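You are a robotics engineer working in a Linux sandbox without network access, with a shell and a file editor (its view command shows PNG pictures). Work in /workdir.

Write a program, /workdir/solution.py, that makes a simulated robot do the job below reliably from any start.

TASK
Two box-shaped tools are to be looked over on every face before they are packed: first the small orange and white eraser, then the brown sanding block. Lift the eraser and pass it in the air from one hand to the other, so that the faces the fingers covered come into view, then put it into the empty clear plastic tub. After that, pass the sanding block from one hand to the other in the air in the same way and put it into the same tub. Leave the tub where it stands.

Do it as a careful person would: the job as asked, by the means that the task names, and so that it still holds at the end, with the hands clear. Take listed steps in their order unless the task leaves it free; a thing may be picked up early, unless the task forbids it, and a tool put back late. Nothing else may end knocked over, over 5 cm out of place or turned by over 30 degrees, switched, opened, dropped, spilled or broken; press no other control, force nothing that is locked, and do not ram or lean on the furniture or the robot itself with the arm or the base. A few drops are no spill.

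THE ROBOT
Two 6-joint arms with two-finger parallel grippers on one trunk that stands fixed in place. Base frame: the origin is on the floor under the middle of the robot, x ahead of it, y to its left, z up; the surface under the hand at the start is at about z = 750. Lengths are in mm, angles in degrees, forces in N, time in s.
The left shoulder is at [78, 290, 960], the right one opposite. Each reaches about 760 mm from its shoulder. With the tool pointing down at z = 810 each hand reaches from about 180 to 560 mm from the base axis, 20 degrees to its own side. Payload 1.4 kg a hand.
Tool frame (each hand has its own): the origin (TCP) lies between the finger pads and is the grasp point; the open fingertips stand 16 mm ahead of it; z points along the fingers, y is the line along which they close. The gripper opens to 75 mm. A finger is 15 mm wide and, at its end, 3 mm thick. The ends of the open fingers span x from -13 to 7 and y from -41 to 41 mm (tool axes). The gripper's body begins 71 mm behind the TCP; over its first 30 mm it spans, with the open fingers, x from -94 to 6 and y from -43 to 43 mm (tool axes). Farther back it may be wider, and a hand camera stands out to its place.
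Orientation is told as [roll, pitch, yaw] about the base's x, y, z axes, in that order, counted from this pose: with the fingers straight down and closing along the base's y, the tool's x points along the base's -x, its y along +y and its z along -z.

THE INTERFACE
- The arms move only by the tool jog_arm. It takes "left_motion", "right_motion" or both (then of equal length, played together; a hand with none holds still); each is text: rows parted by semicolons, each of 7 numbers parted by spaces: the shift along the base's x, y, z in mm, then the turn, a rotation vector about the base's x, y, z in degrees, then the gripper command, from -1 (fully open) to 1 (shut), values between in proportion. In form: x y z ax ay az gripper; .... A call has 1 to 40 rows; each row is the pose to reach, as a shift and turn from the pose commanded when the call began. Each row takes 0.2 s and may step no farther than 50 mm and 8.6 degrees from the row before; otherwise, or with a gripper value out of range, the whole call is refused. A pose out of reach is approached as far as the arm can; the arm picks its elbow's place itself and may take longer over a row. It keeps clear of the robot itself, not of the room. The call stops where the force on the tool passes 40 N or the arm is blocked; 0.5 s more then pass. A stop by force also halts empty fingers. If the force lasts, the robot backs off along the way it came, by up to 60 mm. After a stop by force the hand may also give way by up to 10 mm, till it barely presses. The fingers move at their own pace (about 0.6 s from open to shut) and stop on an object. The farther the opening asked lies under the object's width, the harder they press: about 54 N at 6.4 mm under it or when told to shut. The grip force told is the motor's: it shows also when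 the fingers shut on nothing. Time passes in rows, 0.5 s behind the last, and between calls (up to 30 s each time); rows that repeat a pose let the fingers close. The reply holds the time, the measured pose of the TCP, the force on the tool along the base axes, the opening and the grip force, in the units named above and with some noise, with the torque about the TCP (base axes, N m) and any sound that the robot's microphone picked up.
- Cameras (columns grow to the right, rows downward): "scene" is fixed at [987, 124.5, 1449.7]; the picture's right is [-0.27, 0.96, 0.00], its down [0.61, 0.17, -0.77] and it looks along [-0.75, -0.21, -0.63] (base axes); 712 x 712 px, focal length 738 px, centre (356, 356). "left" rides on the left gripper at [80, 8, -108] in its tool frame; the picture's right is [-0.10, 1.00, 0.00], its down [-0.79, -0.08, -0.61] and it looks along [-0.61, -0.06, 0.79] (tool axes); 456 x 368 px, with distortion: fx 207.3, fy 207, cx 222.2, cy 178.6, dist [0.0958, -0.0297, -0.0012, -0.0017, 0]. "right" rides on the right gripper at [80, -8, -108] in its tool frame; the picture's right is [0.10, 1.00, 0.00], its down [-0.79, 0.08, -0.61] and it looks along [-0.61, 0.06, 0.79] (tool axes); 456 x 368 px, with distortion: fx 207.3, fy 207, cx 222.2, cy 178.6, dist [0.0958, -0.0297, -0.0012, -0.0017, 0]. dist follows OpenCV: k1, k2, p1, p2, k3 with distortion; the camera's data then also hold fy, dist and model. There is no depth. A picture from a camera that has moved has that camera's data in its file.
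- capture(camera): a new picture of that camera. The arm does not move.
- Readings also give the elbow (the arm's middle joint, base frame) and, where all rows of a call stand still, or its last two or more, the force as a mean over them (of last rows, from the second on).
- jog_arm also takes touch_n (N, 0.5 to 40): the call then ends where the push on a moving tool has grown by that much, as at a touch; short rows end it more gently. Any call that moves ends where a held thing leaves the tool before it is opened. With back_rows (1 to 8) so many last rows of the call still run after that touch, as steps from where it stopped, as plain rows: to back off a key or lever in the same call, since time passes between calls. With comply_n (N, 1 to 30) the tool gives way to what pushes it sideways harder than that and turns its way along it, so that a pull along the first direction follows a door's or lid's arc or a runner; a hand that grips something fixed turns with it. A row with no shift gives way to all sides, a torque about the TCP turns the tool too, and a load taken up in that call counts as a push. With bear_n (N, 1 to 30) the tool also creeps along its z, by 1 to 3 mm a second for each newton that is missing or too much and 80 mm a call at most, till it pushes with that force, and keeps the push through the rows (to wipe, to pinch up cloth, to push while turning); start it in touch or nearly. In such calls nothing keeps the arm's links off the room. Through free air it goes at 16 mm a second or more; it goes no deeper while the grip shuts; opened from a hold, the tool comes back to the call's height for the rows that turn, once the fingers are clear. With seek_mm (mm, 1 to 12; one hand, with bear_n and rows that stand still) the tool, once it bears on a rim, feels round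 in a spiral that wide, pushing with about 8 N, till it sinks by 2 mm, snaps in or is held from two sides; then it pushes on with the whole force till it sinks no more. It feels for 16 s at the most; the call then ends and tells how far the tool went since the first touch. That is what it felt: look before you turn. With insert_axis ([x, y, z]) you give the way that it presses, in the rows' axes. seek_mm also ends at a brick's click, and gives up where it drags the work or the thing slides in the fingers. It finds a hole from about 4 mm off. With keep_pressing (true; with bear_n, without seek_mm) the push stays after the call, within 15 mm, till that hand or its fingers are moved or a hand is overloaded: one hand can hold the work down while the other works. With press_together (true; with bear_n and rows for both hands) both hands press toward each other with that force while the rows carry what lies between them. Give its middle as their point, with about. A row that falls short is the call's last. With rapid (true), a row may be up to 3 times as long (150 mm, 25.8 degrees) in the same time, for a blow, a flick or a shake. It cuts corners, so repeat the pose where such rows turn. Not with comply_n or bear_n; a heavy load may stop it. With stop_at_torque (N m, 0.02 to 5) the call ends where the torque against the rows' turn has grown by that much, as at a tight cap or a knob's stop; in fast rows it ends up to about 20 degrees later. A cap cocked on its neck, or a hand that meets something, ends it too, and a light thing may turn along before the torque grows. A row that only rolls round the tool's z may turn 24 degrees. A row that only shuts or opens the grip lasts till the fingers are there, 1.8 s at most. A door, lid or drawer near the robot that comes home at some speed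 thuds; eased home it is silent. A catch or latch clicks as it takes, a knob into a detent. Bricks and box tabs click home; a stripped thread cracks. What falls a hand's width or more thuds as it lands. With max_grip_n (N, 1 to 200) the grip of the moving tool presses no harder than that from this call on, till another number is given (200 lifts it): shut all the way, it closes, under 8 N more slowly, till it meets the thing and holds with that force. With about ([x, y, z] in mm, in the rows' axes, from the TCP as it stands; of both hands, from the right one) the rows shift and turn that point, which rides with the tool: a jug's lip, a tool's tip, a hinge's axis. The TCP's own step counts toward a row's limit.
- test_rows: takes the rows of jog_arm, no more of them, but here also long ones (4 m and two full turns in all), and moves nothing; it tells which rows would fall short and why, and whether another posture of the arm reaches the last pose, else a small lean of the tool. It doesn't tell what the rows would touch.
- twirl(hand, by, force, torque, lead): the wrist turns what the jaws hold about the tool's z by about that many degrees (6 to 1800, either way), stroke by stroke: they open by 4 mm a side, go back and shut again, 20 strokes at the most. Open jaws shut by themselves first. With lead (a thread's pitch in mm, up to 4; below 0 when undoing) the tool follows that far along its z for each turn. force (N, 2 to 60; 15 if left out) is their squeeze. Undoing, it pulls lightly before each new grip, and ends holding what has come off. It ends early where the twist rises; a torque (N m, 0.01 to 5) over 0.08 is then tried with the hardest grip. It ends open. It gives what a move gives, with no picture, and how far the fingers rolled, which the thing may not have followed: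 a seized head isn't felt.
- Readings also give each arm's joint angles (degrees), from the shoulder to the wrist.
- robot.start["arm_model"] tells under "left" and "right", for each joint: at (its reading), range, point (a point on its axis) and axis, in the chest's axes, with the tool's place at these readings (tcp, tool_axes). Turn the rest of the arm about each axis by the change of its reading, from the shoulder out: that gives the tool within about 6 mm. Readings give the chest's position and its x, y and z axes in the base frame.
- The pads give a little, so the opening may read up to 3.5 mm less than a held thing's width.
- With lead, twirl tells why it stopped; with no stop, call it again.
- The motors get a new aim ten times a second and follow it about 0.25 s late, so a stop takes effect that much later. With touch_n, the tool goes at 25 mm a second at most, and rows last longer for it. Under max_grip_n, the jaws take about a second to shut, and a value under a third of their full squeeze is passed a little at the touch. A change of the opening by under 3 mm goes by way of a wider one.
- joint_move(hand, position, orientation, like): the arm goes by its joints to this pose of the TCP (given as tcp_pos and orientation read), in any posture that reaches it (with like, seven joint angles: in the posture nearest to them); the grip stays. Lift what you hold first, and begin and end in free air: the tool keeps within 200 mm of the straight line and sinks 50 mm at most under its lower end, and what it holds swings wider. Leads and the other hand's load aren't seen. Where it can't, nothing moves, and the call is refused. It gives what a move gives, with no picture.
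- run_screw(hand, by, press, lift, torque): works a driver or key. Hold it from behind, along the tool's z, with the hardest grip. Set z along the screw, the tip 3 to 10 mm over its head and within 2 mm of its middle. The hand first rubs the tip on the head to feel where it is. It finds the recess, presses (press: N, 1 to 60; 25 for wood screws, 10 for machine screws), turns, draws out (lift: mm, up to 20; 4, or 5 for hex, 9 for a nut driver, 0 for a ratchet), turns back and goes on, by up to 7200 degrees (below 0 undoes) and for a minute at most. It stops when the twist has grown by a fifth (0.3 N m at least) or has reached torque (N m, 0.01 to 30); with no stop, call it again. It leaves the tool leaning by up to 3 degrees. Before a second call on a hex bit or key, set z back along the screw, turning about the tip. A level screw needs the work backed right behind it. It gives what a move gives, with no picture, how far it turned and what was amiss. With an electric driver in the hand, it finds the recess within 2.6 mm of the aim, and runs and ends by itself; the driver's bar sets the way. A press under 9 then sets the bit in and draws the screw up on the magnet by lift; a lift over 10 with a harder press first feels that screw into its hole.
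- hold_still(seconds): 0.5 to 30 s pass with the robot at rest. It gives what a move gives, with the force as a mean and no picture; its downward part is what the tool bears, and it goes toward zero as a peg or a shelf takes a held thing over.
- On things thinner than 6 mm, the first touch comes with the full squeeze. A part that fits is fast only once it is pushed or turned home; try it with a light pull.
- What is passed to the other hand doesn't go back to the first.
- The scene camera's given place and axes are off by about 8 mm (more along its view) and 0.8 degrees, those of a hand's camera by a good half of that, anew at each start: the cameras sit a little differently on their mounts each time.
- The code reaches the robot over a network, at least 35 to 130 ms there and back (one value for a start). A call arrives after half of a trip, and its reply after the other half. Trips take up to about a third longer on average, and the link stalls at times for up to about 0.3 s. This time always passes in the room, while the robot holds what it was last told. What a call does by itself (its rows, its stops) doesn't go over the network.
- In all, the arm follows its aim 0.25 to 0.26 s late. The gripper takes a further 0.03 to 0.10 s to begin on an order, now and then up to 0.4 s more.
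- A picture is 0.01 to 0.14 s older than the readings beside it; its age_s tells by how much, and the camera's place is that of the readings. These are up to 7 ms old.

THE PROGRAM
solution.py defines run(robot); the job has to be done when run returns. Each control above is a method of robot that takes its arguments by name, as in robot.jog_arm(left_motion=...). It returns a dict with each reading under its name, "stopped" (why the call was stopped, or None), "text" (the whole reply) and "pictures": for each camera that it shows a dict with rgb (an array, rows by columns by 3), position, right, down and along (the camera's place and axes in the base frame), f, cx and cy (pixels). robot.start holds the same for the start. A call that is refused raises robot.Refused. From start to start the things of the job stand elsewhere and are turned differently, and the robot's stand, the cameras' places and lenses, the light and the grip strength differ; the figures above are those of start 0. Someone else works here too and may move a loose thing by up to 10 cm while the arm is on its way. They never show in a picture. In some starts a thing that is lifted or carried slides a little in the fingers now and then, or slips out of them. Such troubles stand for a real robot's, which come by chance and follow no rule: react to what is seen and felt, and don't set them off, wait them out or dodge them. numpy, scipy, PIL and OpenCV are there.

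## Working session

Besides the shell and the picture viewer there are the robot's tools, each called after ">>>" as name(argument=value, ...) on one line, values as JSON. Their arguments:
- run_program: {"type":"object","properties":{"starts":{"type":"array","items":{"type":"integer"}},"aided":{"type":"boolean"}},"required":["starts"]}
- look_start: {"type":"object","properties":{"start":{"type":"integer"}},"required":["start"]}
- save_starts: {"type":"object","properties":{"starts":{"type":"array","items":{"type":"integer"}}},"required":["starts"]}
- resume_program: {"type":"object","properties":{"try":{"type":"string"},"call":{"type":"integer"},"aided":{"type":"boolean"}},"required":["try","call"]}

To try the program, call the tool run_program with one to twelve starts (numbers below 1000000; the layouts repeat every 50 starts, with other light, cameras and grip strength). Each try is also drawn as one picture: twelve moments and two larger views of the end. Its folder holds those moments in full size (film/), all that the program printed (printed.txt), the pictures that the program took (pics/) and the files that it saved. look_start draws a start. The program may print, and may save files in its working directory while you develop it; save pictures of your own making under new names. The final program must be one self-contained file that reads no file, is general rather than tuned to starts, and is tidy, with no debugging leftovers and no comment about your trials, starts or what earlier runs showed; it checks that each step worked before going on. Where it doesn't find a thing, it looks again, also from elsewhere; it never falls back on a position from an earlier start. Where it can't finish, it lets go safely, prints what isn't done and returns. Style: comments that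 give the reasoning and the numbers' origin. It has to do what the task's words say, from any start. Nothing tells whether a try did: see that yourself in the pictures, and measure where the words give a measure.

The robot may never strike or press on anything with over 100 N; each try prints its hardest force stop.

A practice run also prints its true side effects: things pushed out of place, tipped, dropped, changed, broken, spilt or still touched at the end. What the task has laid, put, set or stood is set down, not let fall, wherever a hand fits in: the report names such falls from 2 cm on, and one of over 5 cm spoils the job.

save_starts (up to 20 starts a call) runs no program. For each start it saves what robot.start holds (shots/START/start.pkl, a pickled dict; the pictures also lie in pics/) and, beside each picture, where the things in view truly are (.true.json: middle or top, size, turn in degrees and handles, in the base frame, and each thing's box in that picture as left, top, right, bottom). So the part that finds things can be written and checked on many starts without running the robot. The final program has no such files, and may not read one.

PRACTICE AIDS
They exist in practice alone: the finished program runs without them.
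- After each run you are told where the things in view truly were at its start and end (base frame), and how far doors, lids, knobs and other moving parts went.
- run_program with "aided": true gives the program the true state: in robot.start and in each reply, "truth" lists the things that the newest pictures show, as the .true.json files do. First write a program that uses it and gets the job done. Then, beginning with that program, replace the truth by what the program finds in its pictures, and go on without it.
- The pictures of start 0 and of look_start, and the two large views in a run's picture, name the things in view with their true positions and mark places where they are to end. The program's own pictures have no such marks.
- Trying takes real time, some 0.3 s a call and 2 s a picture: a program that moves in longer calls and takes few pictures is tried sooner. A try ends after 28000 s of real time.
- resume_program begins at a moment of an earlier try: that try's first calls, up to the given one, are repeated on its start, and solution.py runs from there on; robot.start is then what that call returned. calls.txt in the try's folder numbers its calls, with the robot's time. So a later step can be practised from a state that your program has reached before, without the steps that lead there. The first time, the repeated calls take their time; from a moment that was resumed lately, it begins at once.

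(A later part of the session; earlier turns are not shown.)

```bash
cd /workdir; wc -l src/*; cat build.sh; cat src/a_head.py; cat dev/spy.py
```

```text
  130 src/a_head.py
  656 src/b_vision.py
   70 src/c_arm.py
  236 src/c_plan.py
  251 src/d_hand.py
  349 src/e_job.py
 1692 total
#!/bin/bash
# build.sh [extra files]: joins the sources into solution.py
cd /workdir; cat src/[a-y]_*.py "$@" > solution.py; python3 -c "import ast;ast.parse(open('/workdir/solution.py').read())"
"""Pass an eraser and then a sanding block from hand to hand and set both down in a tub.

One hand picks a box up by its two sides, near one end.  The other takes the free end by
top and bottom, so every face that was covered comes into view, and stands the box in the tub.

The arms are soft and their readings are off by some millimetres and degrees, so each grasp
and each setting down is steered by the camera of the hand that does it: an outline model of
the thing is fitted to the picture, which gives the thing's pose relative to the fingers.

Poses are 4 x 4 matrices in the base frame.  Lengths are in mm, angles in radians (written
as so many DEG).  A box's own axes are x along its length, y across it and z through it.
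"""
import contextlib
import itertools

import cv2
import numpy as np
from scipy.ndimage import gaussian_filter1d
from scipy.optimize import differential_evolution
from scipy.spatial.transform import Rotation

DEG = np.pi / 180
X, Y, Z = np.eye(3)
TABLE_Z = 750.0                       # from the robot's description
SIDE = {"left": 1, "right": -1}       # sign of y on each arm's side
OTHER = {"left": "right", "right": "left"}


class Trouble(Exception):
    """A step did not work; the text says which."""


class Misfit(Trouble):
    """A box does not sit in the fingers as the plan needs it to; nothing else has changed."""


# ---------------------------------------------------------------- poses

def rot(vector):
    vector = np.array(vector, float)
    return Rotation.from_rotvec(vector.reshape(-1, 3)).as_matrix().reshape(vector.shape + (3,))


def rotvec(matrix):
    return Rotation.from_matrix(np.array(matrix[..., :3, :3])).as_rotvec()


def true_axes(rounded):
    """The rotation nearest to axes that were told with few digits."""
    return Rotation.from_matrix(rounded).as_matrix()


def pose(axes=np.eye(3), place=(0, 0, 0)):
    """Pose, or stack of poses, from axes and origin."""
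    axes, place = np.asarray(axes, float), np.asarray(place, float)
    result = np.zeros(np.broadcast_shapes(axes.shape[:-2], place.shape[:-1]) + (4, 4))
    result[..., :3, :3], result[..., :3, 3], result[..., 3, 3] = axes, place, 1
    return result


def inverse(p):
    return np.linalg.inv(p)


def carry(p, points):
    """Points given in the frame p (or in each of a stack of frames), told in p's parent frame."""
    return points @ np.swapaxes(p[..., :3, :3], -1, -2) + p[..., None, :3, 3]


def turned(axis, angle):
    """Pose, or stack of poses, that is a pure turn about an axis."""
    return pose(rot(np.multiply.outer(angle, axis)))


def nudged(p, shift=(0, 0, 0), turn=(0, 0, 0)):
    """p shifted along and turned about the parent's axes; the turn is about p's own origin."""
    return pose(rot(turn) @ p[:3, :3], p[:3, 3] + shift)


def difference(a, b):
    """Shift and turn that take pose a to pose b."""
    return b[:3, 3] - a[:3, 3], rotvec(b[:3, :3] @ a[:3, :3].T)


def apart(a, b):
    """The larger of the distance in mm and the angle in degrees between two poses."""
    shift, turn = difference(a, b)
    return max(np.linalg.norm(shift), np.linalg.norm(turn) / DEG)


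def unit(v):
    return v / np.maximum(np.linalg.norm(v, axis=-1, keepdims=True), 1e-9)


def frame(x, z):
    """Axes with this z and with x as near the given one as may be."""
    z = unit(np.array(z, float))
    y = unit(np.cross(z, x))
    return np.column_stack([np.cross(y, z), y, z])


def turn_onto(a, b):
    """Shortest turn that takes the unit vector a to the unit vector b."""
    return unit(np.cross(a, b)) * np.arccos(np.clip(a @ b, -1, 1))


def angle_about(axis, a, b):
    """Angle of the turn about a unit axis that takes direction a toward b; a and b may be stacks."""
    return np.arctan2(np.cross(a, b) @ axis, (a * b).sum(-1) - (a @ axis) * (b @ axis))


def upper_side(p):
    """Index and direction of the axis of p that points most nearly up."""
    index = int(np.argmax(np.abs(p[2, :3])))
    return index, p[:3, index] * np.sign(p[2, index])


DOWN = np.diag([-1.0, 1.0, -1.0])     # tool axes at orientation [0, 0, 0]
RIGHT_ANGLES = np.rint(Rotation.create_group("O").as_matrix())


def squaring(p, axes):
    """The turn by right angles that, put after p, brings its axes nearest to these."""
    return pose(RIGHT_ANGLES[np.argmax(np.einsum("ij,nij->n", p[:3, :3].T @ axes, RIGHT_ANGLES))])


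def shifted(x=0.0, y=0.0, z=0.0):
    """Pose, or stack of poses, that is a pure shift."""
    return pose(place=np.stack(np.broadcast_arrays(x, y, z), -1))



# ---- development only
import pickle as _pickle, traceback as _tb, time as _time
LOG = []
class _Spy:
    def __init__(s, robot): s._r = robot; s.start = robot.start; s.Refused = robot.Refused; LOG.append(('start', {}, robot.start))
    def __getattr__(s, name):
        def call(**k):
            r = getattr(s._r, name)(**k); LOG.append((name, k, r)); return r
        return call
NOTES = []
def note(*a):
    with np.printoptions(precision=1, suppress=True, linewidth=200):
        NOTES.append('[%d] ' % (len(LOG) - 1) + ' '.join('%.2f' % x if isinstance(x, (float, np.floating)) else str(x) for x in a))
def keep(tag, **k): LOG.append((tag, k, {}))
_run = run
def run(robot):
    try: _run(_Spy(robot))
    except Exception: print(_tb.format_exc())
    finally:
        _pickle.dump(LOG, open('log.pkl', 'wb')); open('notes.txt', 'w').write('\n'.join(NOTES) + '\n')
SHOWN = []
def show(view, tag, model, at, quality, in_front=None, extra=None):
    im = cv2.resize((255 * (view.picture['rgb'][..., ::-1] / 255.) ** 0.7).astype(np.uint8), None, fx=2, fy=2, interpolation=cv2.INTER_CUBIC)
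    if at is not None:
        t = Traced(view, model, at, in_front)
        if len(t.points):
            for p, k, st in zip(t.pixels, t.kind, t.edges(view, 1.5)[1]):
                cv2.circle(im, tuple(np.rint(p * 2 + .5).astype(int)), 1, (255, 255, 0) if k == CREASE else (0, 255, 0) if st > .5 else (0, 0, 255), -1)
    cv2.putText(im, '%d %s %s %.2f' % (len(LOG) - 1, tag, model.name, quality), (8, 28), 0, 0.9, (0, 255, 255), 2)
    cv2.imwrite('v%03d_%03d_%s.jpg' % (len(SHOWN), len(LOG) - 1, tag), im); SHOWN.append(1)
    keep_fit.append((len(LOG) - 1, tag, model.name, at, quality, in_front, view.camera, view.pivot, np.packbits(view.hidden), extra))
keep_fit = []
_run2 = run
def run(robot):
    try: _run2(robot)
    finally: _pickle.dump(keep_fit, open('fits.pkl', 'wb'))
```

```bash
cd /workdir; sed -n 1,330p src/b_vision.py
```

```text
# ---------------------------------------------------------------- the gripper's shape

# Side view of a finger in tool axes: z, x of its slanting back edge, thickness.  The front
# edge is straight, at x = 7.  Tip and body are as described; the rest is measured in pictures.
FINGER = np.array([(16, -6, 3), (2, -19, 5), (-12, -31, 8), (-25, -43, 14),
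                   (-45, -72, 23), (-52, -90, 26), (-71, -94, 26)], float)
FINGER_FRONT, FINGER_TIP = 7.0, 16.0
FULL_OPENING = 75.0
PAD = np.array([(x, 0, z) for z, back in ((16, -6), (8, -13), (0, -20)) for x in (back, 0, 7)], float)

# Edges of the left gripper's fingers as its camera sees them, triangulated from pictures at
# several openings: (side in y, outer or inner edge, corners as x, distance from the pad, z).
# The right gripper is the mirror image.
FINGER_EDGES = (
    (-1, 1, [(6.6, 2.6, 14.2), (7.2, 7.0, -13.1), (6.8, 25.1, -54.9), (6.1, 25.7, -62.0)]),
    (-1, -1, [(-3.7, 0.2, 16.1), (-17.5, 0.1, 1.0), (-41.7, 1.6, -26.6)]),
    (1, 1, [(7.6, 2.0, 15.1), (7.4, 7.3, -13.0), (6.3, 23.9, -50.8), (4.5, 24.9, -68.2)]),
    (1, -1, [(-2.5, -0.1, 13.1), (-16.9, 0.2, -0.2), (-40.8, 1.9, -26.8)]))

# The hand camera, a 20 mm cube standing on its edge, and its stalk: x and z in tool axes.
CAMERA_OUTLINE = ((86, -101), (101, -116), (71, -116), (50, -112), (25, -112))


def corners(low, high):
    return np.array(list(itertools.product(*zip(low, high))), float)


def gripper_pieces(opening):
    """The gripper as convex pieces, each given by its corners in tool axes."""
    pieces = [corners((-94, -45, -101), (FINGER_FRONT, 45, -64))]
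    for side in (-1, 1):
        rings = [[(x, side * (opening / 2 + t), z) for x in (back, FINGER_FRONT) for t in (0, thick)]
                 for z, back, thick in FINGER]
        pieces += [np.array(a + b) for a, b in zip(rings, rings[1:])]
    return pieces


def gripper_points(opening, spacing=9):
    """Points along the gripper's edges in tool axes, the fingertips' eight corners first."""
    zs = np.linspace(FINGER_TIP, FINGER[-1, 0], 1 + int(np.ptp(FINGER[:, 0]) / spacing))
    backs, thicks = (np.interp(-zs, -FINGER[:, 0], FINGER[:, i]) for i in (1, 2))
    points = [(x, side * (opening / 2 + t), z) for z, back, thick in zip(zs, backs, thicks)
              for x in (back, FINGER_FRONT) for t in (0, thick) for side in (-1, 1)]
    points += [(x, y, -71) for x in (-94, -44, FINGER_FRONT) for y in (-43, 0, 43)]
    return np.array(points + [(x, y, z) for x, z in CAMERA_OUTLINE for y in (-19, 19)])


def gripper_distance(points, opening):
    """About how far points in tool axes are from the fingers and the space between them."""
    x, y, z = np.moveaxis(points, -1, 0)
    back, thick = (np.interp(-z, -FINGER[:, 0], FINGER[:, i]) for i in (1, 2))
    return beyond(np.stack([x - FINGER_FRONT, back - x, np.abs(y) - opening / 2 - thick, z - FINGER_TIP], -1))


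# ---------------------------------------------------------------- pictures

ORANGE, PALE, DARK = range(3)


class View:
    """A picture, the pose of its camera, and the colour maps in which edges are sought."""

    def __init__(self, picture, camera):
        self.camera = camera
        self.lens = np.array([[picture["f"], 0, picture["cx"]],
                              [0, picture.get("fy", picture["f"]), picture["cy"]], [0, 0, 1]])
        self.dist = np.array(picture.get("dist", np.zeros(5)), float)
        r, g, b = cv2.split(cv2.GaussianBlur(picture["rgb"].astype(np.float32), (0, 0), 0.6))
        # R - G is two to five times as high on cork and sleeve as on the wood and shows
        # little of the cork's grain; the bound by G - B keeps pure red things out.
        # Blue is low on the wood and high on white rubber and on the tub's plastic.
        orange = np.clip(np.minimum(r - g, 2 * (g - b)), 0, None)
        self.maps = np.array([orange, b, 255 - (r + g + b) / 3])
        self.height, self.width = r.shape
        self.hidden = np.zeros(r.shape, np.uint8)
        self.pivot = None      # a hand camera's pose errs about this point; None for a fixed one
        self.aloft = False     # whether the box that is sought in it is held in the air

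    def depth(self, points):
        return (points - self.camera[:3, 3]) @ self.camera[:3, 2]

    def pixels(self, points):
        local = (points - self.camera[:3, 3]) @ self.camera[:3, :3]
        # The lens formula folds back far outside the picture, so such points are held at its rim.
        flat = local[..., :2] / np.maximum(local[..., 2:], 1.0)
        flat /= np.maximum(np.linalg.norm(flat, axis=-1, keepdims=True) / 1.7, 1)
        x, y = flat[..., 0], flat[..., 1]
        k1, k2, p1, p2, k3 = self.dist
        r2 = x * x + y * y
        gain = 1 + r2 * (k1 + r2 * (k2 + r2 * k3))
        bent = np.stack([x * gain + 2 * p1 * x * y + p2 * (r2 + 2 * x * x),
                         y * gain + 2 * p2 * x * y + p1 * (r2 + 2 * y * y)], -1)
        return bent * np.diag(self.lens)[:2] + self.lens[:2, 2]

    def ray(self, pixel):
        """Line of sight through a pixel, scaled to one mm of depth."""
        flat = cv2.undistortPoints(np.array(pixel, float).reshape(1, 1, 2), self.lens, self.dist)
        return self.camera[:3, :3] @ np.append(flat.ravel(), 1)

    def on_level(self, pixel, z):
        ray = self.ray(pixel)
        return self.camera[:3, 3] + ray * (z - self.camera[2, 3]) / min(ray[2], -1e-3)

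    def cover(self, pieces, margin=2):
        """Mask of what these convex pieces hide, widened by a margin in pixels."""
        mask = np.zeros_like(self.hidden)
        for piece in pieces:
            piece = piece[self.depth(piece) > 10]
            if len(piece) >= 3:
                cv2.fillConvexPoly(mask, cv2.convexHull(np.rint(self.pixels(piece)).astype(np.int32)), 1)
        return cv2.dilate(mask, np.ones((2 * margin + 1,) * 2, np.uint8))

    def clear(self, pixels, mask):
        u, v = np.rint(pixels).astype(int).T
        inside = (u > 2) & (v > 2) & (u < self.width - 3) & (v < self.height - 3)
        return inside & (mask[np.clip(v, 0, self.height - 1), np.clip(u, 0, self.width - 1)] == 0)

    def read(self, colours, pixels):
        """Map values at pixels (samples x places x 2), each sample in its own colour map."""
        values = np.zeros(pixels.shape[:-1], np.float32)
        for colour in np.unique(colours):
            rows = colours == colour
            values[rows] = cv2.remap(self.maps[colour], pixels[rows].astype(np.float32), None,
                                     cv2.INTER_LINEAR, borderMode=cv2.BORDER_REPLICATE)
        return values


# ---------------------------------------------------------------- fitting outlines

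STEP, CREASE, LINE = range(3)     # colour falls outward; colour changes either way; a bright line
LINE_WIDTH = 5.0                  # of the tub's rim and of the seam round its floor, as pictured


class Outline:
    """Points on the edges that a model shows to a camera, in the model's own axes.

    inward leads from each point across the face that it borders, to that face's far edge."""

    def __init__(self):
        self.points, self.along, self.inward = (np.zeros((0, 3)) for _ in range(3))
        self.colour, self.kind = np.zeros(0, int), np.zeros(0, int)

    def add(self, start, end, inward, colour, kind, spacing):
        count = max(2, int(round(np.linalg.norm(end - start) / spacing)))
        share = (np.arange(count)[:, None] + 0.5) / count
        self.points = np.vstack([self.points, start + share * (end - start)])
        self.along = np.vstack([self.along, np.tile(unit(end - start), (count, 1))])
        self.inward = np.vstack([self.inward, np.tile(inward, (count, 1))])
        self.colour = np.append(self.colour, [colour] * count)
        self.kind = np.append(self.kind, [kind] * count)


class Traced:
    """An outline at a pose as it falls in a picture, without the points that are hidden."""

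    def __init__(self, view, model, at, in_front=None):
        outline = model.outline(carry(inverse(at), view.camera[None, :3, 3])[0])
        world = carry(at, outline.points)
        pixels = view.pixels(world)
        mask = view.hidden if in_front is None else view.hidden | view.cover(
            [carry(at, piece) for piece in in_front], 3)
        keep = view.clear(pixels, mask) & (view.depth(world) > 20)
        self.share_shown = keep.mean() if len(keep) else 0.0
        self.points, self.pixels = outline.points[keep], pixels[keep]
        self.colour, self.kind = outline.colour[keep], outline.kind[keep]
        # White rubber is paler than the table, but in the air it may be darker than what is behind it.
        self.either_way = (self.kind == CREASE) | (view.aloft & (self.colour == PALE) & (self.kind == STEP))
        self.along = unit(view.pixels(carry(at, self.points + outline.along[keep])) - self.pixels)
        normal = self.along[:, ::-1] * (1, -1)
        across = ((view.pixels(carry(at, self.points + outline.inward[keep])) - self.pixels)
                  * normal).sum(1)
        self.normal = normal * np.where(across > 0, -1, 1)[:, None]      # points outward
        self.face_width = np.abs(across)
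        self.scale = view.lens[0, 0] / view.depth(world[keep])           # pixels per mm

    def contrast(self, view, shifts):
        """How well the outline, moved by each of these pixel shifts, parts thing from ground."""
        use = self.kind != CREASE
        if use.sum() < 6:
            return np.zeros(len(shifts))
        line = (self.kind[use] == LINE)[:, None]
        reach = np.where(line, LINE_WIDTH * self.scale[use, None], 2.5) * self.normal[use]
        middle = self.pixels[use, None] + shifts
        inner, centre, outer = (view.read(self.colour[use], middle + k * reach[:, None])
                                for k in (-1, 0, 1))
        high = np.where(line, centre, inner)
        low = np.where(line, (inner + outer) / 2, outer)
        # Capped, so that many fair edges count for more than a few strong ones.
        cap = np.where(line, 0.08, np.where(self.colour[use, None] == DARK, 0.04, 0.4))
        least = np.where(self.either_way[use, None], 0, -0.5)
        return np.clip((high - low) / (high + low + 10) / cap, least, 1).mean(0)

    def edges(self, view, radius, any_side=False):
        """For each point: the offset of the best edge along its normal, and that edge's strength.

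        Strength is about 1 for a plain edge and 0 where there is none."""
        line = self.kind == LINE
        pitch = np.where(line, np.maximum(0.5, LINE_WIDTH * self.scale / 8), 0.5)
        count = int(2 * radius) + 12
        offsets = np.arange(-count, count + 1) * pitch[:, None]
        track = self.pixels[:, None] + offsets[..., None] * self.normal[:, None]
        profile = np.mean([view.read(self.colour, track + k * self.along[:, None])
                           for k in (-1.5, 0, 1.5)], 0)
        level = gaussian_filter1d(profile, 4, axis=1)
        fall = -gaussian_filter1d(profile, 1.5, axis=1, order=1)
        ridge = -gaussian_filter1d(profile, 3.5, axis=1, order=2)
        response = np.where(line[:, None], ridge, np.where(self.either_way[:, None], abs(fall), fall))
        plain = np.where(line[:, None], 0.002 * level,
                         np.where((self.colour == DARK)[:, None], 1.5, 0.06 * level + 0.4))
        peak = np.zeros(response.shape, bool)
        peak[:, 1:-1] = (response[:, 1:-1] > response[:, :-2]) & (response[:, 1:-1] >= response[:, 2:])
        steps = np.abs(np.arange(-count, count + 1)) / (2 * radius)
        # An edge nearer to the far side of a narrow face belongs to that side.
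        peak &= (steps <= 1) & ((line | any_side)[:, None] | (offsets > -self.face_width[:, None] / 2))
        best = np.argmax(np.where(peak, response * np.exp(-steps ** 2), -1), 1).clip(1, 2 * count - 1)
        rows = np.arange(len(best))
        a, b, c = (response[rows, best + k] for k in (-1, 0, 1))
        fine = np.clip(0.5 * (a - c) / np.minimum(a - 2 * b + c, -1e-6), -0.5, 0.5)
        strength = np.where(peak[rows, best], np.clip(b / plain[rows, best], 0, 1), 0)
        return offsets[rows, best] + fine * pitch, strength, pitch


def slide(view, model, guesses, reach, sideways=None, in_front=None):
    """The guesses, each moved across the picture by up to reach pixels to where it suits best."""
    spans = (np.arange(-span, span + 1, 2.0) for span in (sideways or reach, reach))
    shifts = np.array(list(itertools.product(*spans)))
    found = []
    for guess in guesses:
        score = Traced(view, model, guess, in_front).contrast(view, shifts)
        middle = guess[:3, 3]
        ray = view.ray(view.pixels(middle) + shifts[np.argmax(score)])
        found.append((score.max(), pose(guess[:3, :3], view.camera[:3, 3] + ray * view.depth(middle))))
    return sorted(found, key=lambda item: -item[0])


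def refine(view, model, at, prior, in_front, radii):
    """Pull a pose onto the picture's edges.  prior(pose) gives its doubts in standard deviations.

    Returns the pose and the share of the outline that then lies on an edge."""
    probes = np.diag([0.05] * 3 + [1e-3] * 3)
    for radius in radii:
        traced = Traced(view, model, at, in_front)
        if len(traced.points) < 12:
            return at, 0.0
        offset, strength, pitch = traced.edges(view, radius)
        target = traced.pixels + offset[:, None] * traced.normal

        def misses(p):
            apart = ((view.pixels(carry(p, traced.points)) - target) * traced.normal).sum(1)
            return np.concatenate([apart / (2 * pitch), prior(p)])

        for _ in range(3):
            miss = misses(at)
            slope = np.column_stack([(misses(nudged(at, d[:3], d[3:])) - miss) / d.max() for d in probes])
            weight = np.ones(len(miss))
            weight[:len(offset)] = strength ** 2 / (1 + (miss[:len(offset)] / (0.35 * radius)) ** 2)
            step = -np.linalg.solve(slope.T @ (weight[:, None] * slope) + np.diag([1e-3] * 3 + [1.0] * 3),
                                    slope.T @ (weight * miss))
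            at = nudged(at, step[:3], step[3:])
    traced = Traced(view, model, at, in_front)
    use = traced.kind != CREASE
    if use.sum() < 10:
        return at, 0.0
    # The two edges of a face that is seen edge-on blur into one.
    edge_on = (traced.face_width < 3) & (traced.kind == STEP)
    strength = np.where(edge_on, traced.edges(view, 3, any_side=True)[1], traced.edges(view, 1.5)[1])
    return at, strength[use].mean() * min(1.0, traced.share_shown / 0.3)


def near(guess, shift, turn, axes=np.eye(3)):
    """Prior: the pose is the guess, give or take this shift along and turn about these axes."""
    def prior(p):
        moved, rotated = difference(guess, p)
        return np.concatenate([moved @ axes / shift, rotated @ axes / turn])
    return prior


def resting(view, guess, height):
    """Prior: the thing lies level, with the same side up as the guess and its origin at this height."""
    index, up = upper_side(guess)
    sign = up @ guess[:3, index]
    # The description gives the scene camera's error as 8 mm and 0.8 degrees, a hand's as some
    # mm and 2 to 6 degrees.
    pivot, slack = (view.camera[:3, 3], (8, 1 * DEG)) if view.pivot is None else (view.pivot, (8, 4 * DEG))

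    def prior(p):
        normal = sign * p[:3, index]
        rise = (pivot - p[:3, 3]) @ normal - (pivot[2] - height)
        return np.array([rise / slack[0], normal[0] / slack[1], normal[1] / slack[1]])
    return prior


# ---------------------------------------------------------------- models

def beyond(excess):
    """Signed distance from a box or rectangle, given how far a point is beyond each pair of sides."""
    return np.sqrt((np.maximum(excess, 0) ** 2).sum(-1)) + np.minimum(excess.max(-1), 0)


class Fingers:
    def __init__(self, side, opening):
        self.shape = Outline()
        for finger, outer, edge in FINGER_EDGES:
            sign = finger * SIDE[side]
            points = (np.array(edge) + (0, opening / 2, 0)) * (1, sign, 1)
            for start, end in zip(points, points[1:]):
                self.shape.add(start, end, -20 * outer * sign * Y, DARK, STEP, 2.5)

    def outline(self, eye):
        return self.shape


class Box:
    """A box with rounded edges, made of coloured stretches along its length.

    A stretch is (from x, to x, colour, what its low and high end look like): "face" for an end
    face in the same colour, "edge" where the colour just stops, None where no edge is sought."""

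    def __init__(self, name, size, rounding, stretches):
        self.name, self.size, self.rounding, self.stretches = name, np.array(size, float), rounding, stretches
        self.corners = corners(-self.size / 2, self.size / 2)
        grid = np.array(list(itertools.product(*(np.linspace(-s / 2, s / 2, n)
                                                 for s, n in zip(self.size, (7, 3, 3))))))
        self.points = grid[np.isclose(np.abs(grid), self.size / 2).any(1)]

    def distance(self, local):
        """How far points, given in the box's axes, are from it; below zero inside."""
        return beyond(np.abs(local) - self.size / 2)
```

```bash
cd /workdir; sed -n 330,760p src/b_vision.py
```

```text
    def outline(self, eye):
        shape = Outline()
        for low_x, high_x, colour, ends in self.stretches:
            low, high = -self.size / 2, self.size / 2
            low[0], high[0] = low_x, high_x
            faces = [(axis, sign, ends[sign > 0] if axis == 0 else "face")
                     for axis in range(3) for sign in (-1, 1)]
            for pair in itertools.combinations(faces, 2):
                if pair[0][0] != pair[1][0] and pair[0][2] and pair[1][2]:
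                    self._add_edge(shape, eye, low, high, colour, pair)
        return shape

    def _add_edge(self, shape, eye, low, high, colour, pair):
        run = 3 - pair[0][0] - pair[1][0]
        middle, normals, shown, core = (low + high) / 2, [], [], np.zeros(3)
        for axis, sign, look in pair:
            middle[axis] = high[axis] if sign > 0 else low[axis]
            normals.append(sign * np.eye(3)[axis])
            shown.append(look == "face" and sign * (eye[axis] - middle[axis]) > 0)
            core -= self.rounding * normals[-1]
        if not any(shown):
            return
        along = np.eye(3)[run]
        if all(shown):
            bulge = unit(normals[0] + normals[1])
        else:                           # the line of sight grazes the rounded edge
            bulge = unit(np.cross(along, eye - middle))
            bulge *= np.sign(bulge @ (normals[0] + normals[1]))
        if pair[0][2] == "face":
            middle = middle + core + self.rounding * bulge
        # Of two faces that meet in a crease, the narrower in the picture bounds the search.
        widths = [(high - low)[pair[1 - i][0]] for i in (0, 1)]
        seen = [widths[i] * (unit(eye - middle) @ normals[i]) if shown[i] else np.inf for i in (0, 1)]
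        face = int(np.argmin(seen))
        half = along * ((high - low)[run] / 2 - self.rounding - 1)
        # The short edges alone tell where along its length the box is, so they get points more densely.
        shape.add(middle - half, middle + half, -normals[1 - face] * widths[face], colour,
                  CREASE if all(shown) else STEP, self.size[0] / (56 if run else 28))


# Sizes are those of the things; rounding and the sleeve's ends are measured in pictures.
ERASER = Box("eraser", (62, 22, 12), 0.8,
             [(-29.5, 9.0, ORANGE, ("edge", "edge")), (9.0, 31.0, PALE, (None, "face"))])
BLOCK = Box("sanding block", (110, 62, 30), 2.5, [(-55.0, 55.0, ORANGE, ("face", "face"))])


class Tub:
    """The tub, with its origin under the middle of its floor and x along its length."""
    name = "tub"
    HEIGHT, FLOOR = 70.0, 4.0
    # Half length, half width, corner radius and height of the two pale lines, as pictured.
    RIM, SEAM = (92.5, 62.5, 21.0, 68.0), (82.0, 52.0, 15.0, 2.0)

    def __init__(self):
        self.shape = Outline()
        for line, spacing in ((self.RIM, 7), (self.SEAM, 14)):
            ring = self.ring(line)
            for start, end in zip(ring, np.roll(ring, -1, 0)):
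                self.shape.add(start, end, -(start + end) * (0.1, 0.1, 0), PALE, LINE, spacing)

    @staticmethod
    def ring(line):
        length, width, radius, z = line
        points = []
        for quarter, (sx, sy) in enumerate(((1, 1), (-1, 1), (-1, -1), (1, -1))):
            for angle in (90 * quarter + np.array([0, 45, 90])) * DEG:
                points.append((sx * (length - radius) + radius * np.cos(angle),
                               sy * (width - radius) + radius * np.sin(angle), z))
        return np.array(points)

    def outline(self, eye):
        return self.shape

    def distance(self, local, inside=False):
        """How far points that are to stay inside (or outside) are from the wall; below zero past it."""
        seam, rim = np.array(self.SEAM[:3]), np.array(self.RIM[:3]) - LINE_WIDTH / 2
        wall = seam + np.clip(local[..., 2:] / self.HEIGHT, 0, 1) * (rim - seam)
        out = beyond(np.abs(local[..., :2]) - wall[..., :2] + wall[..., 2:]) - wall[..., 2]
        return beyond(np.stack([-out if inside else out - LINE_WIDTH, local[..., 2] - self.HEIGHT], -1))


class Board:
    """The pale board along the far side of the table, with its origin on the table under its near edge."""
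    name = "board"
    # Distance behind the edge and height of the board and of what lies on it, triangulated from pictures.
    STEPS = ((0, 33), (15, 50), (25, 80))
    UNDERSIDE = 23.0

    def distance(self, local):
        return np.min([beyond(np.stack([back - local[..., 0], local[..., 2] - top], -1))
                       for back, top in self.STEPS], 0)


TUB, BOARD = Tub(), Board()


# ---------------------------------------------------------------- finding things

AREA = ((230, -620), (780, 620))      # x and y of what the two arms can reach on the table
# Share of an outline that must lie on edges: where the thing is expected, where it is the
# best of a search, and for a search to end at once.
SEEN, FAIR, SURE = 0.6, 0.7, 0.8


def in_area(point):
    return bool(np.all(point[:2] > AREA[0]) and np.all(point[:2] < AREA[1]))


def orange_spots(view, box):
    """Pixels at the middle of orange patches of about this box's size, cut at many levels."""
    smooth = cv2.GaussianBlur(view.maps[ORANGE], (0, 0), 1.0) * (view.hidden == 0)
    length = box.stretches[0][1] - box.stretches[0][0]
    spots = []
    for level in np.geomspace(110, 9, 12):
        count, _, stats, middles = cv2.connectedComponentsWithStats((smooth > level).astype(np.uint8))
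        for index in np.flatnonzero(stats[1:, cv2.CC_STAT_AREA] > 40) + 1:
            place = view.on_level(middles[index], TABLE_Z + box.size[2] / 2)
            scale = view.lens[0, 0] / max(view.depth(place), 1)
            share = stats[index, cv2.CC_STAT_AREA] / scale ** 2 / (length * box.size[1])
            if in_area(place) and 0.25 < share < 2.0 and all(
                    np.linalg.norm(middles[index] - spot) > 0.15 * length * scale for spot in spots):
                spots.append(middles[index])
    return spots


def track(view, model, guess, prior, reach=0, in_front=None):
    """Fit a thing that is within reach mm of the guess: (quality, pose)."""
    starts = [guess]
    if reach:
        facing = guess[:3, np.argmax(np.abs(view.camera[:3, 2] @ guess[:3, :3]))]
        pixels = int(np.clip(reach * view.lens[0, 0] / max(view.depth(guess[:3, 3]), 1), 4, 50))
        tries = [nudged(guess, turn=angle * DEG * facing) for angle in (-8, -4, 0, 4, 8)]
        starts += [at for _, at in slide(view, model, tries, pixels, in_front=in_front)[:2]]
    # A wide first search mends a guess that is off in depth; a narrow one is not led astray by clutter.
    fits = [refine(view, model, at, prior, in_front, first + (6, 4, 3, 2, 2, 1.5))
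            for at in starts for first in ((), (20, 14, 9))]
    # A fit that goes far against what is known is a look-alike.
    return best_of((quality - 0.15 * max(0.0, np.abs(prior(at)).max() - 2.5), at) for at, quality in fits)


def best_of(fits):
    return max(fits, key=lambda fit: fit[0], default=(0.0, None))


def likeliest(fits):
    """The best fit of a box; of two that are about as good, the one in which it lies flatter."""
    return max(fits, key=lambda fit: fit[0] + 0.04 * upper_side(fit[1])[0], default=(0.0, None))


def refind_box(view, box, guess, floor):
    """Fit a box near a guess from afar, which may have mistaken flat for on its side."""
    fits = []
    for roll in (0, 90 * DEG):
        at = guess @ turned(X, roll)
        at[2, 3] = floor + box.size[upper_side(at)[0]] / 2
        fits.append(track(view, box, at, resting(view, at, at[2, 3]), 30))
    return likeliest(fits)


def find_offered(view, box, guess, in_front):
    """Fit a box that the other hand holds out, up to 70 mm from the guess: (quality, pose)."""
    def likeliest_of(tries, reach, count):
        found = [(score * likeness(view, box, at, in_front), at) for score, at in slide(view, box, tries, reach, None, in_front)]
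        return [at for _, at in sorted(found, key=lambda item: -item[0])[:count]]

    # First the place in the picture, cell by cell, since clutter may have stronger edges; then depth and turn.
    across, sight = view.camera[:3, :2], unit(guess[:3, 3] - view.camera[:3, 3])
    places = likeliest_of([nudged(guess, across @ cell + depth * sight) for depth in (-40, 0, 40)
                           for cell in itertools.product(range(-56, 57, 28), repeat=2)], 16, 4)
    starts = likeliest_of([nudged(at, depth * unit(at[:3, 3] - view.camera[:3, 3]), angle * DEG * sight)
                           for at in places for depth in (-20, 0, 20) for angle in (-7, 0, 7)], 6, 6)
    fits = [track(view, box, at, near(pose(guess[:3, :3], at[:3, 3]), 20, 5 * DEG), 0, in_front) for at in starts]
    return best_of((quality * likeness(view, box, at, in_front), at) for quality, at in fits)


def sleeve_moves(view, before, at):
    """By how many pixels points on the ends of the held eraser's sleeve have moved since an earlier picture."""
    traced = Traced(view, ERASER, at)
    (now, plain, _), (then, was_plain, _) = (traced.edges(v, 8, any_side=True) for v in (view, before))
    ends = (traced.colour == ORANGE) & np.isin(traced.points[:, 0], ERASER.stretches[0][:2])
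    return np.abs(now - then)[ends & (plain > 0.8) & (was_plain > 0.8)]


def grain_moves(view, before, at):
    """By how many pixels patches of the held block's grain have moved up or down since an earlier picture."""
    half, reach = 8, 12
    inside = (view.cover([carry(at, BLOCK.corners)], 0) > view.hidden).astype(np.uint8)
    inside = cv2.erode(inside, np.ones((2 * half - 1,) * 2), borderValue=0)
    # The logarithm, less its local mean, does not depend on the light.
    logs = (np.log(265 - v.maps[DARK]) for v in (view, before))
    now, then = (cv2.copyMakeBorder(v - cv2.GaussianBlur(v, (0, 0), 2), *4 * [reach + half], cv2.BORDER_CONSTANT)
                 for v in logs)
    spots = cv2.goodFeaturesToTrack(then[reach + half:-reach - half, reach + half:-reach - half], 40, 0.1, half,
                                    mask=inside, blockSize=half)
    moves = []
    for u, v in [] if spots is None else spots[:, 0].astype(int):
        window = np.s_[v:v + 2 * (reach + half), u:u + 2 * (reach + half)]
        patch = then[window][reach:-reach, reach:-reach]
        _, best, _, where = cv2.minMaxLoc(cv2.matchTemplate(now[window], patch, cv2.TM_CCOEFF_NORMED))
        if best > 0.7:
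            moves.append(abs(where[1] - reach))
    return moves


def looks_the_same(view, before, box, at):
    """Whether a held box lies at the same pixels as in an earlier picture, whatever is behind it.

    A slide of 2 mm shows as about 2 pixels on the eraser and 4 on the block, which is nearer to the camera."""
    moves, most = (sleeve_moves(view, before, at), 2) if box is ERASER else (grain_moves(view, before, at), 4)
    looks_the_same.moves = np.round(sorted(moves), 1) #dev
    return len(moves) >= 5 and np.percentile(moves, 80) <= most


def refit_held(view, tool, box, held):
    """Where a box sits between the pads, which leave it free only to slide and turn in their plane.

    Returns (quality, pose in tool axes); the pose stays as it was if none suits the picture."""
    guess = tool @ held
    prior = near(guess, np.array([6, 1, 6]), np.array([1, 8, 1]) * DEG, tool[:3, :3])
    # Its weight draws it out of the fingers and turns it about the patch that the pads press.
    tries = [tool @ shifted(z=8 + deeper) @ turned(Y, angle * DEG) @ shifted(z=-8) @ held
             for angle in range(-35, 8, 7) for deeper in (0, 6, 12)]
    starts = [guess] + [tool @ centred(inverse(tool) @ at) for _, at in slide(view, box, tries, 16, 4)[:6]]
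    fits = [refine(view, box, at, prior, None, (8, 6, 4, 3, 2, 2, 1.5)) for at in starts]
    # A small slide is far likelier than a large one, and a turn against its weight is a false fit.
    at, quality = max((fit for fit in fits if difference(guess, fit[0])[1] @ tool[:3, 1] < 7 * DEG),
                      key=lambda fit: fit[1] - (apart(fit[0], guess) / 50) ** 2, default=(guess, 0.0))
    return quality, centred(inverse(tool) @ at) if quality > SEEN else held


def centred(held):
    """A box's pose in tool axes as the shut pads leave it: midway between them and square to them."""
    across = held[:3, np.argmax(np.abs(held[1, :3]))]
    return pose(rot(turn_onto(across * np.sign(across[1]), Y)) @ held[:3, :3], held[:3, 3] * (1, 0, 1))


def likeness(view, box, at, in_front=()):
    """From 0 to 1: whether the box at this pose is more orange than its surroundings, and a pale stretch paler."""
    shown = (view.hidden | view.cover([carry(at, piece) for piece in in_front])) == 0
    outer, wide = (view.cover([carry(at, box.corners)], margin) for margin in (2, 8))
    orange, *pale = (view.cover([carry(at, corners((low, *-box.size[1:] / 2), (high, *box.size[1:] / 2)))], 0) & shown
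                     for low, high, _, _ in box.stretches)
    around = (wide > outer) & shown
    if not orange.any() or not around.any():
        return 0.0
    filled = np.mean(view.maps[ORANGE][orange > 0] > 1.2 * np.median(view.maps[ORANGE][around]) + 4)
    # White rubber has over twice the sleeve's blue, even in shadow.
    paler = [np.median(view.maps[PALE][part > orange]) / (np.median(view.maps[PALE][orange > 0]) + 1)
             for part in pale if (part > orange).any()]
    return min(1.0, filled / 0.7, *(max(ratio - 1, 0) / 0.6 for ratio in paler))


def find_box(view, box, ruled_out=()):
    """Best fit of a box that lies flat, on a long side or on an end: (quality, pose)."""
    stretch = (box.stretches[0][0] + box.stretches[0][1]) / 2
    turns = np.arange(0, 180 if stretch == 0 else 360, 15) * DEG

    def credit(at):
        """Clutter, above all at the picture's rim, has outlines that fit as well as the true one."""
        return likeness(view, box, at) * min(1.0, Traced(view, box, at).share_shown / 0.8)

    guesses = []
    for spot in orange_spots(view, box):
        for lying in (np.eye(3), rot(90 * DEG * X), rot(90 * DEG * Y)):
            height = TABLE_Z + np.abs(lying[2]) @ box.size / 2
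            place = view.on_level(spot, height + stretch * lying[2, 0])
            tries = [pose(rot(turn * Z) @ lying, place) @ pose(place=-stretch * X) for turn in turns]
            reach = 2 * int(np.clip(box.size[0] / 16 * view.lens[0, 0] / view.depth(place), 2, 10))
            guesses += [(score * credit(at), at, height)
                        for score, at in slide(view, box, tries, reach)[:2]
                        if all(np.linalg.norm(at[:2, 3] - place) > 25 for place in ruled_out)]
    guesses.sort(key=lambda item: -item[0])
    fits = [track(view, box, at, resting(view, at, height)) for _, at, height in guesses[:6]]
    return likeliest((quality * credit(at), at) for quality, at in fits)


def find_tub(view):
    """Best fit of the tub: (quality, pose).  Its rim is sought in a plan view at rim height."""
    cell = 2.5
    xs, ys = (np.arange(AREA[0][i] - 60, AREA[1][i], cell) for i in (0, 1))
    grid = np.stack(np.broadcast_arrays(xs[:, None], ys, TABLE_Z + TUB.RIM[3]), -1)
    pixels = view.pixels(grid)
    plan = np.log(view.read(np.full(len(xs), PALE), pixels) + 15)
    lines = cv2.morphologyEx(cv2.GaussianBlur(plan, (0, 0), 0.8), cv2.MORPH_TOPHAT, np.ones((7, 7)))
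    lines = np.minimum(lines, 0.15) * view.clear(pixels.reshape(-1, 2), view.hidden).reshape(lines.shape)
    guesses = []
    for turn in np.arange(0, 180, 6) * DEG:
        ring = np.rint((TUB.ring(TUB.RIM) @ rot(turn * Z).T)[:, ::-1][:, 1:] / cell + 50).astype(np.int32)
        thin, wide = (cv2.polylines(np.zeros((101, 101), np.float32), [ring], True, 1, w) for w in (2, 8))
        score = cv2.filter2D(lines, -1, thin / thin.sum() - wide / wide.sum(), borderType=cv2.BORDER_CONSTANT)
        for _ in range(2):
            i, j = np.unravel_index(np.argmax(score), score.shape)
            guesses.append((score[i, j], pose(rot(turn * Z), (xs[i], ys[j], TABLE_Z))))
            score[max(i - 12, 0):i + 12, max(j - 12, 0):j + 12] = 0
    guesses.sort(key=lambda item: -item[0])
    return best_of(track(view, TUB, at, resting(view, at, TABLE_Z)) for _, at in guesses[:6])


def find_board(view, site, reach, width):
    """The board's pose, if a long step from dark to pale crosses the x axis of site within reach; else None."""
    xs, ys = np.arange(-reach, reach, 2.0), np.arange(-width / 2, width / 2, 5.0)
    # From the robot's side the board's pale flank shows, so there the step is at its lower edge.
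    height = BOARD.UNDERSIDE if (inverse(site) @ view.camera)[0, 3] < 0 else BOARD.STEPS[0][1]
    pixels = view.pixels(carry(site, np.stack(np.broadcast_arrays(xs[:, None], ys, height), -1)))
    plan = np.log(view.read(np.full(len(xs), PALE), pixels) + 15)
    shown = view.clear(pixels.reshape(-1, 2), view.hidden).reshape(plan.shape)
    shown = shown[4:] & shown[:-4]
    # In blue the board is over twice as bright as the wood, and the tub's plastic is not.
    steps = (np.clip((plan[4:] - plan[:-4]) / np.log(2.5), 0, 1) ** 2 * shown).sum(1) / np.maximum(shown.sum(1), 12)
    best = np.argmax(gaussian_filter1d(steps, 1))
    return site @ shifted(x=xs[best + 2]) if steps[best] > 0.35 else None


def fit_mount(picture, given, side, opening):
    """Where a hand's camera truly sits in tool axes, from the fingers in its picture.

    Returns (quality, mount).  The given mount is off by about 4 mm and half a degree."""
    view, fingers = View(picture, given), Fingers(side, opening)
    depths = [pose(place=d * given[:3, 2]) for d in np.arange(-12, 13, 3)]
    spread = [nudged(p, a * given[:3, 0] + b * given[:3, 1]) for p in depths for a in (-5, 0, 5) for b in (-5, 0, 5)]
    doubt = near(given, 4, 0.5 * DEG)
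    fits = [refine(view, fingers, at, lambda p: doubt(inverse(p) @ given), None, (4, 3, 2, 1.5, 1.5))
            for _, at in slide(view, fingers, spread, 4)[:3]]
    at, quality = max(fits, key=lambda fit: fit[1])
    return quality, inverse(at) @ given
```

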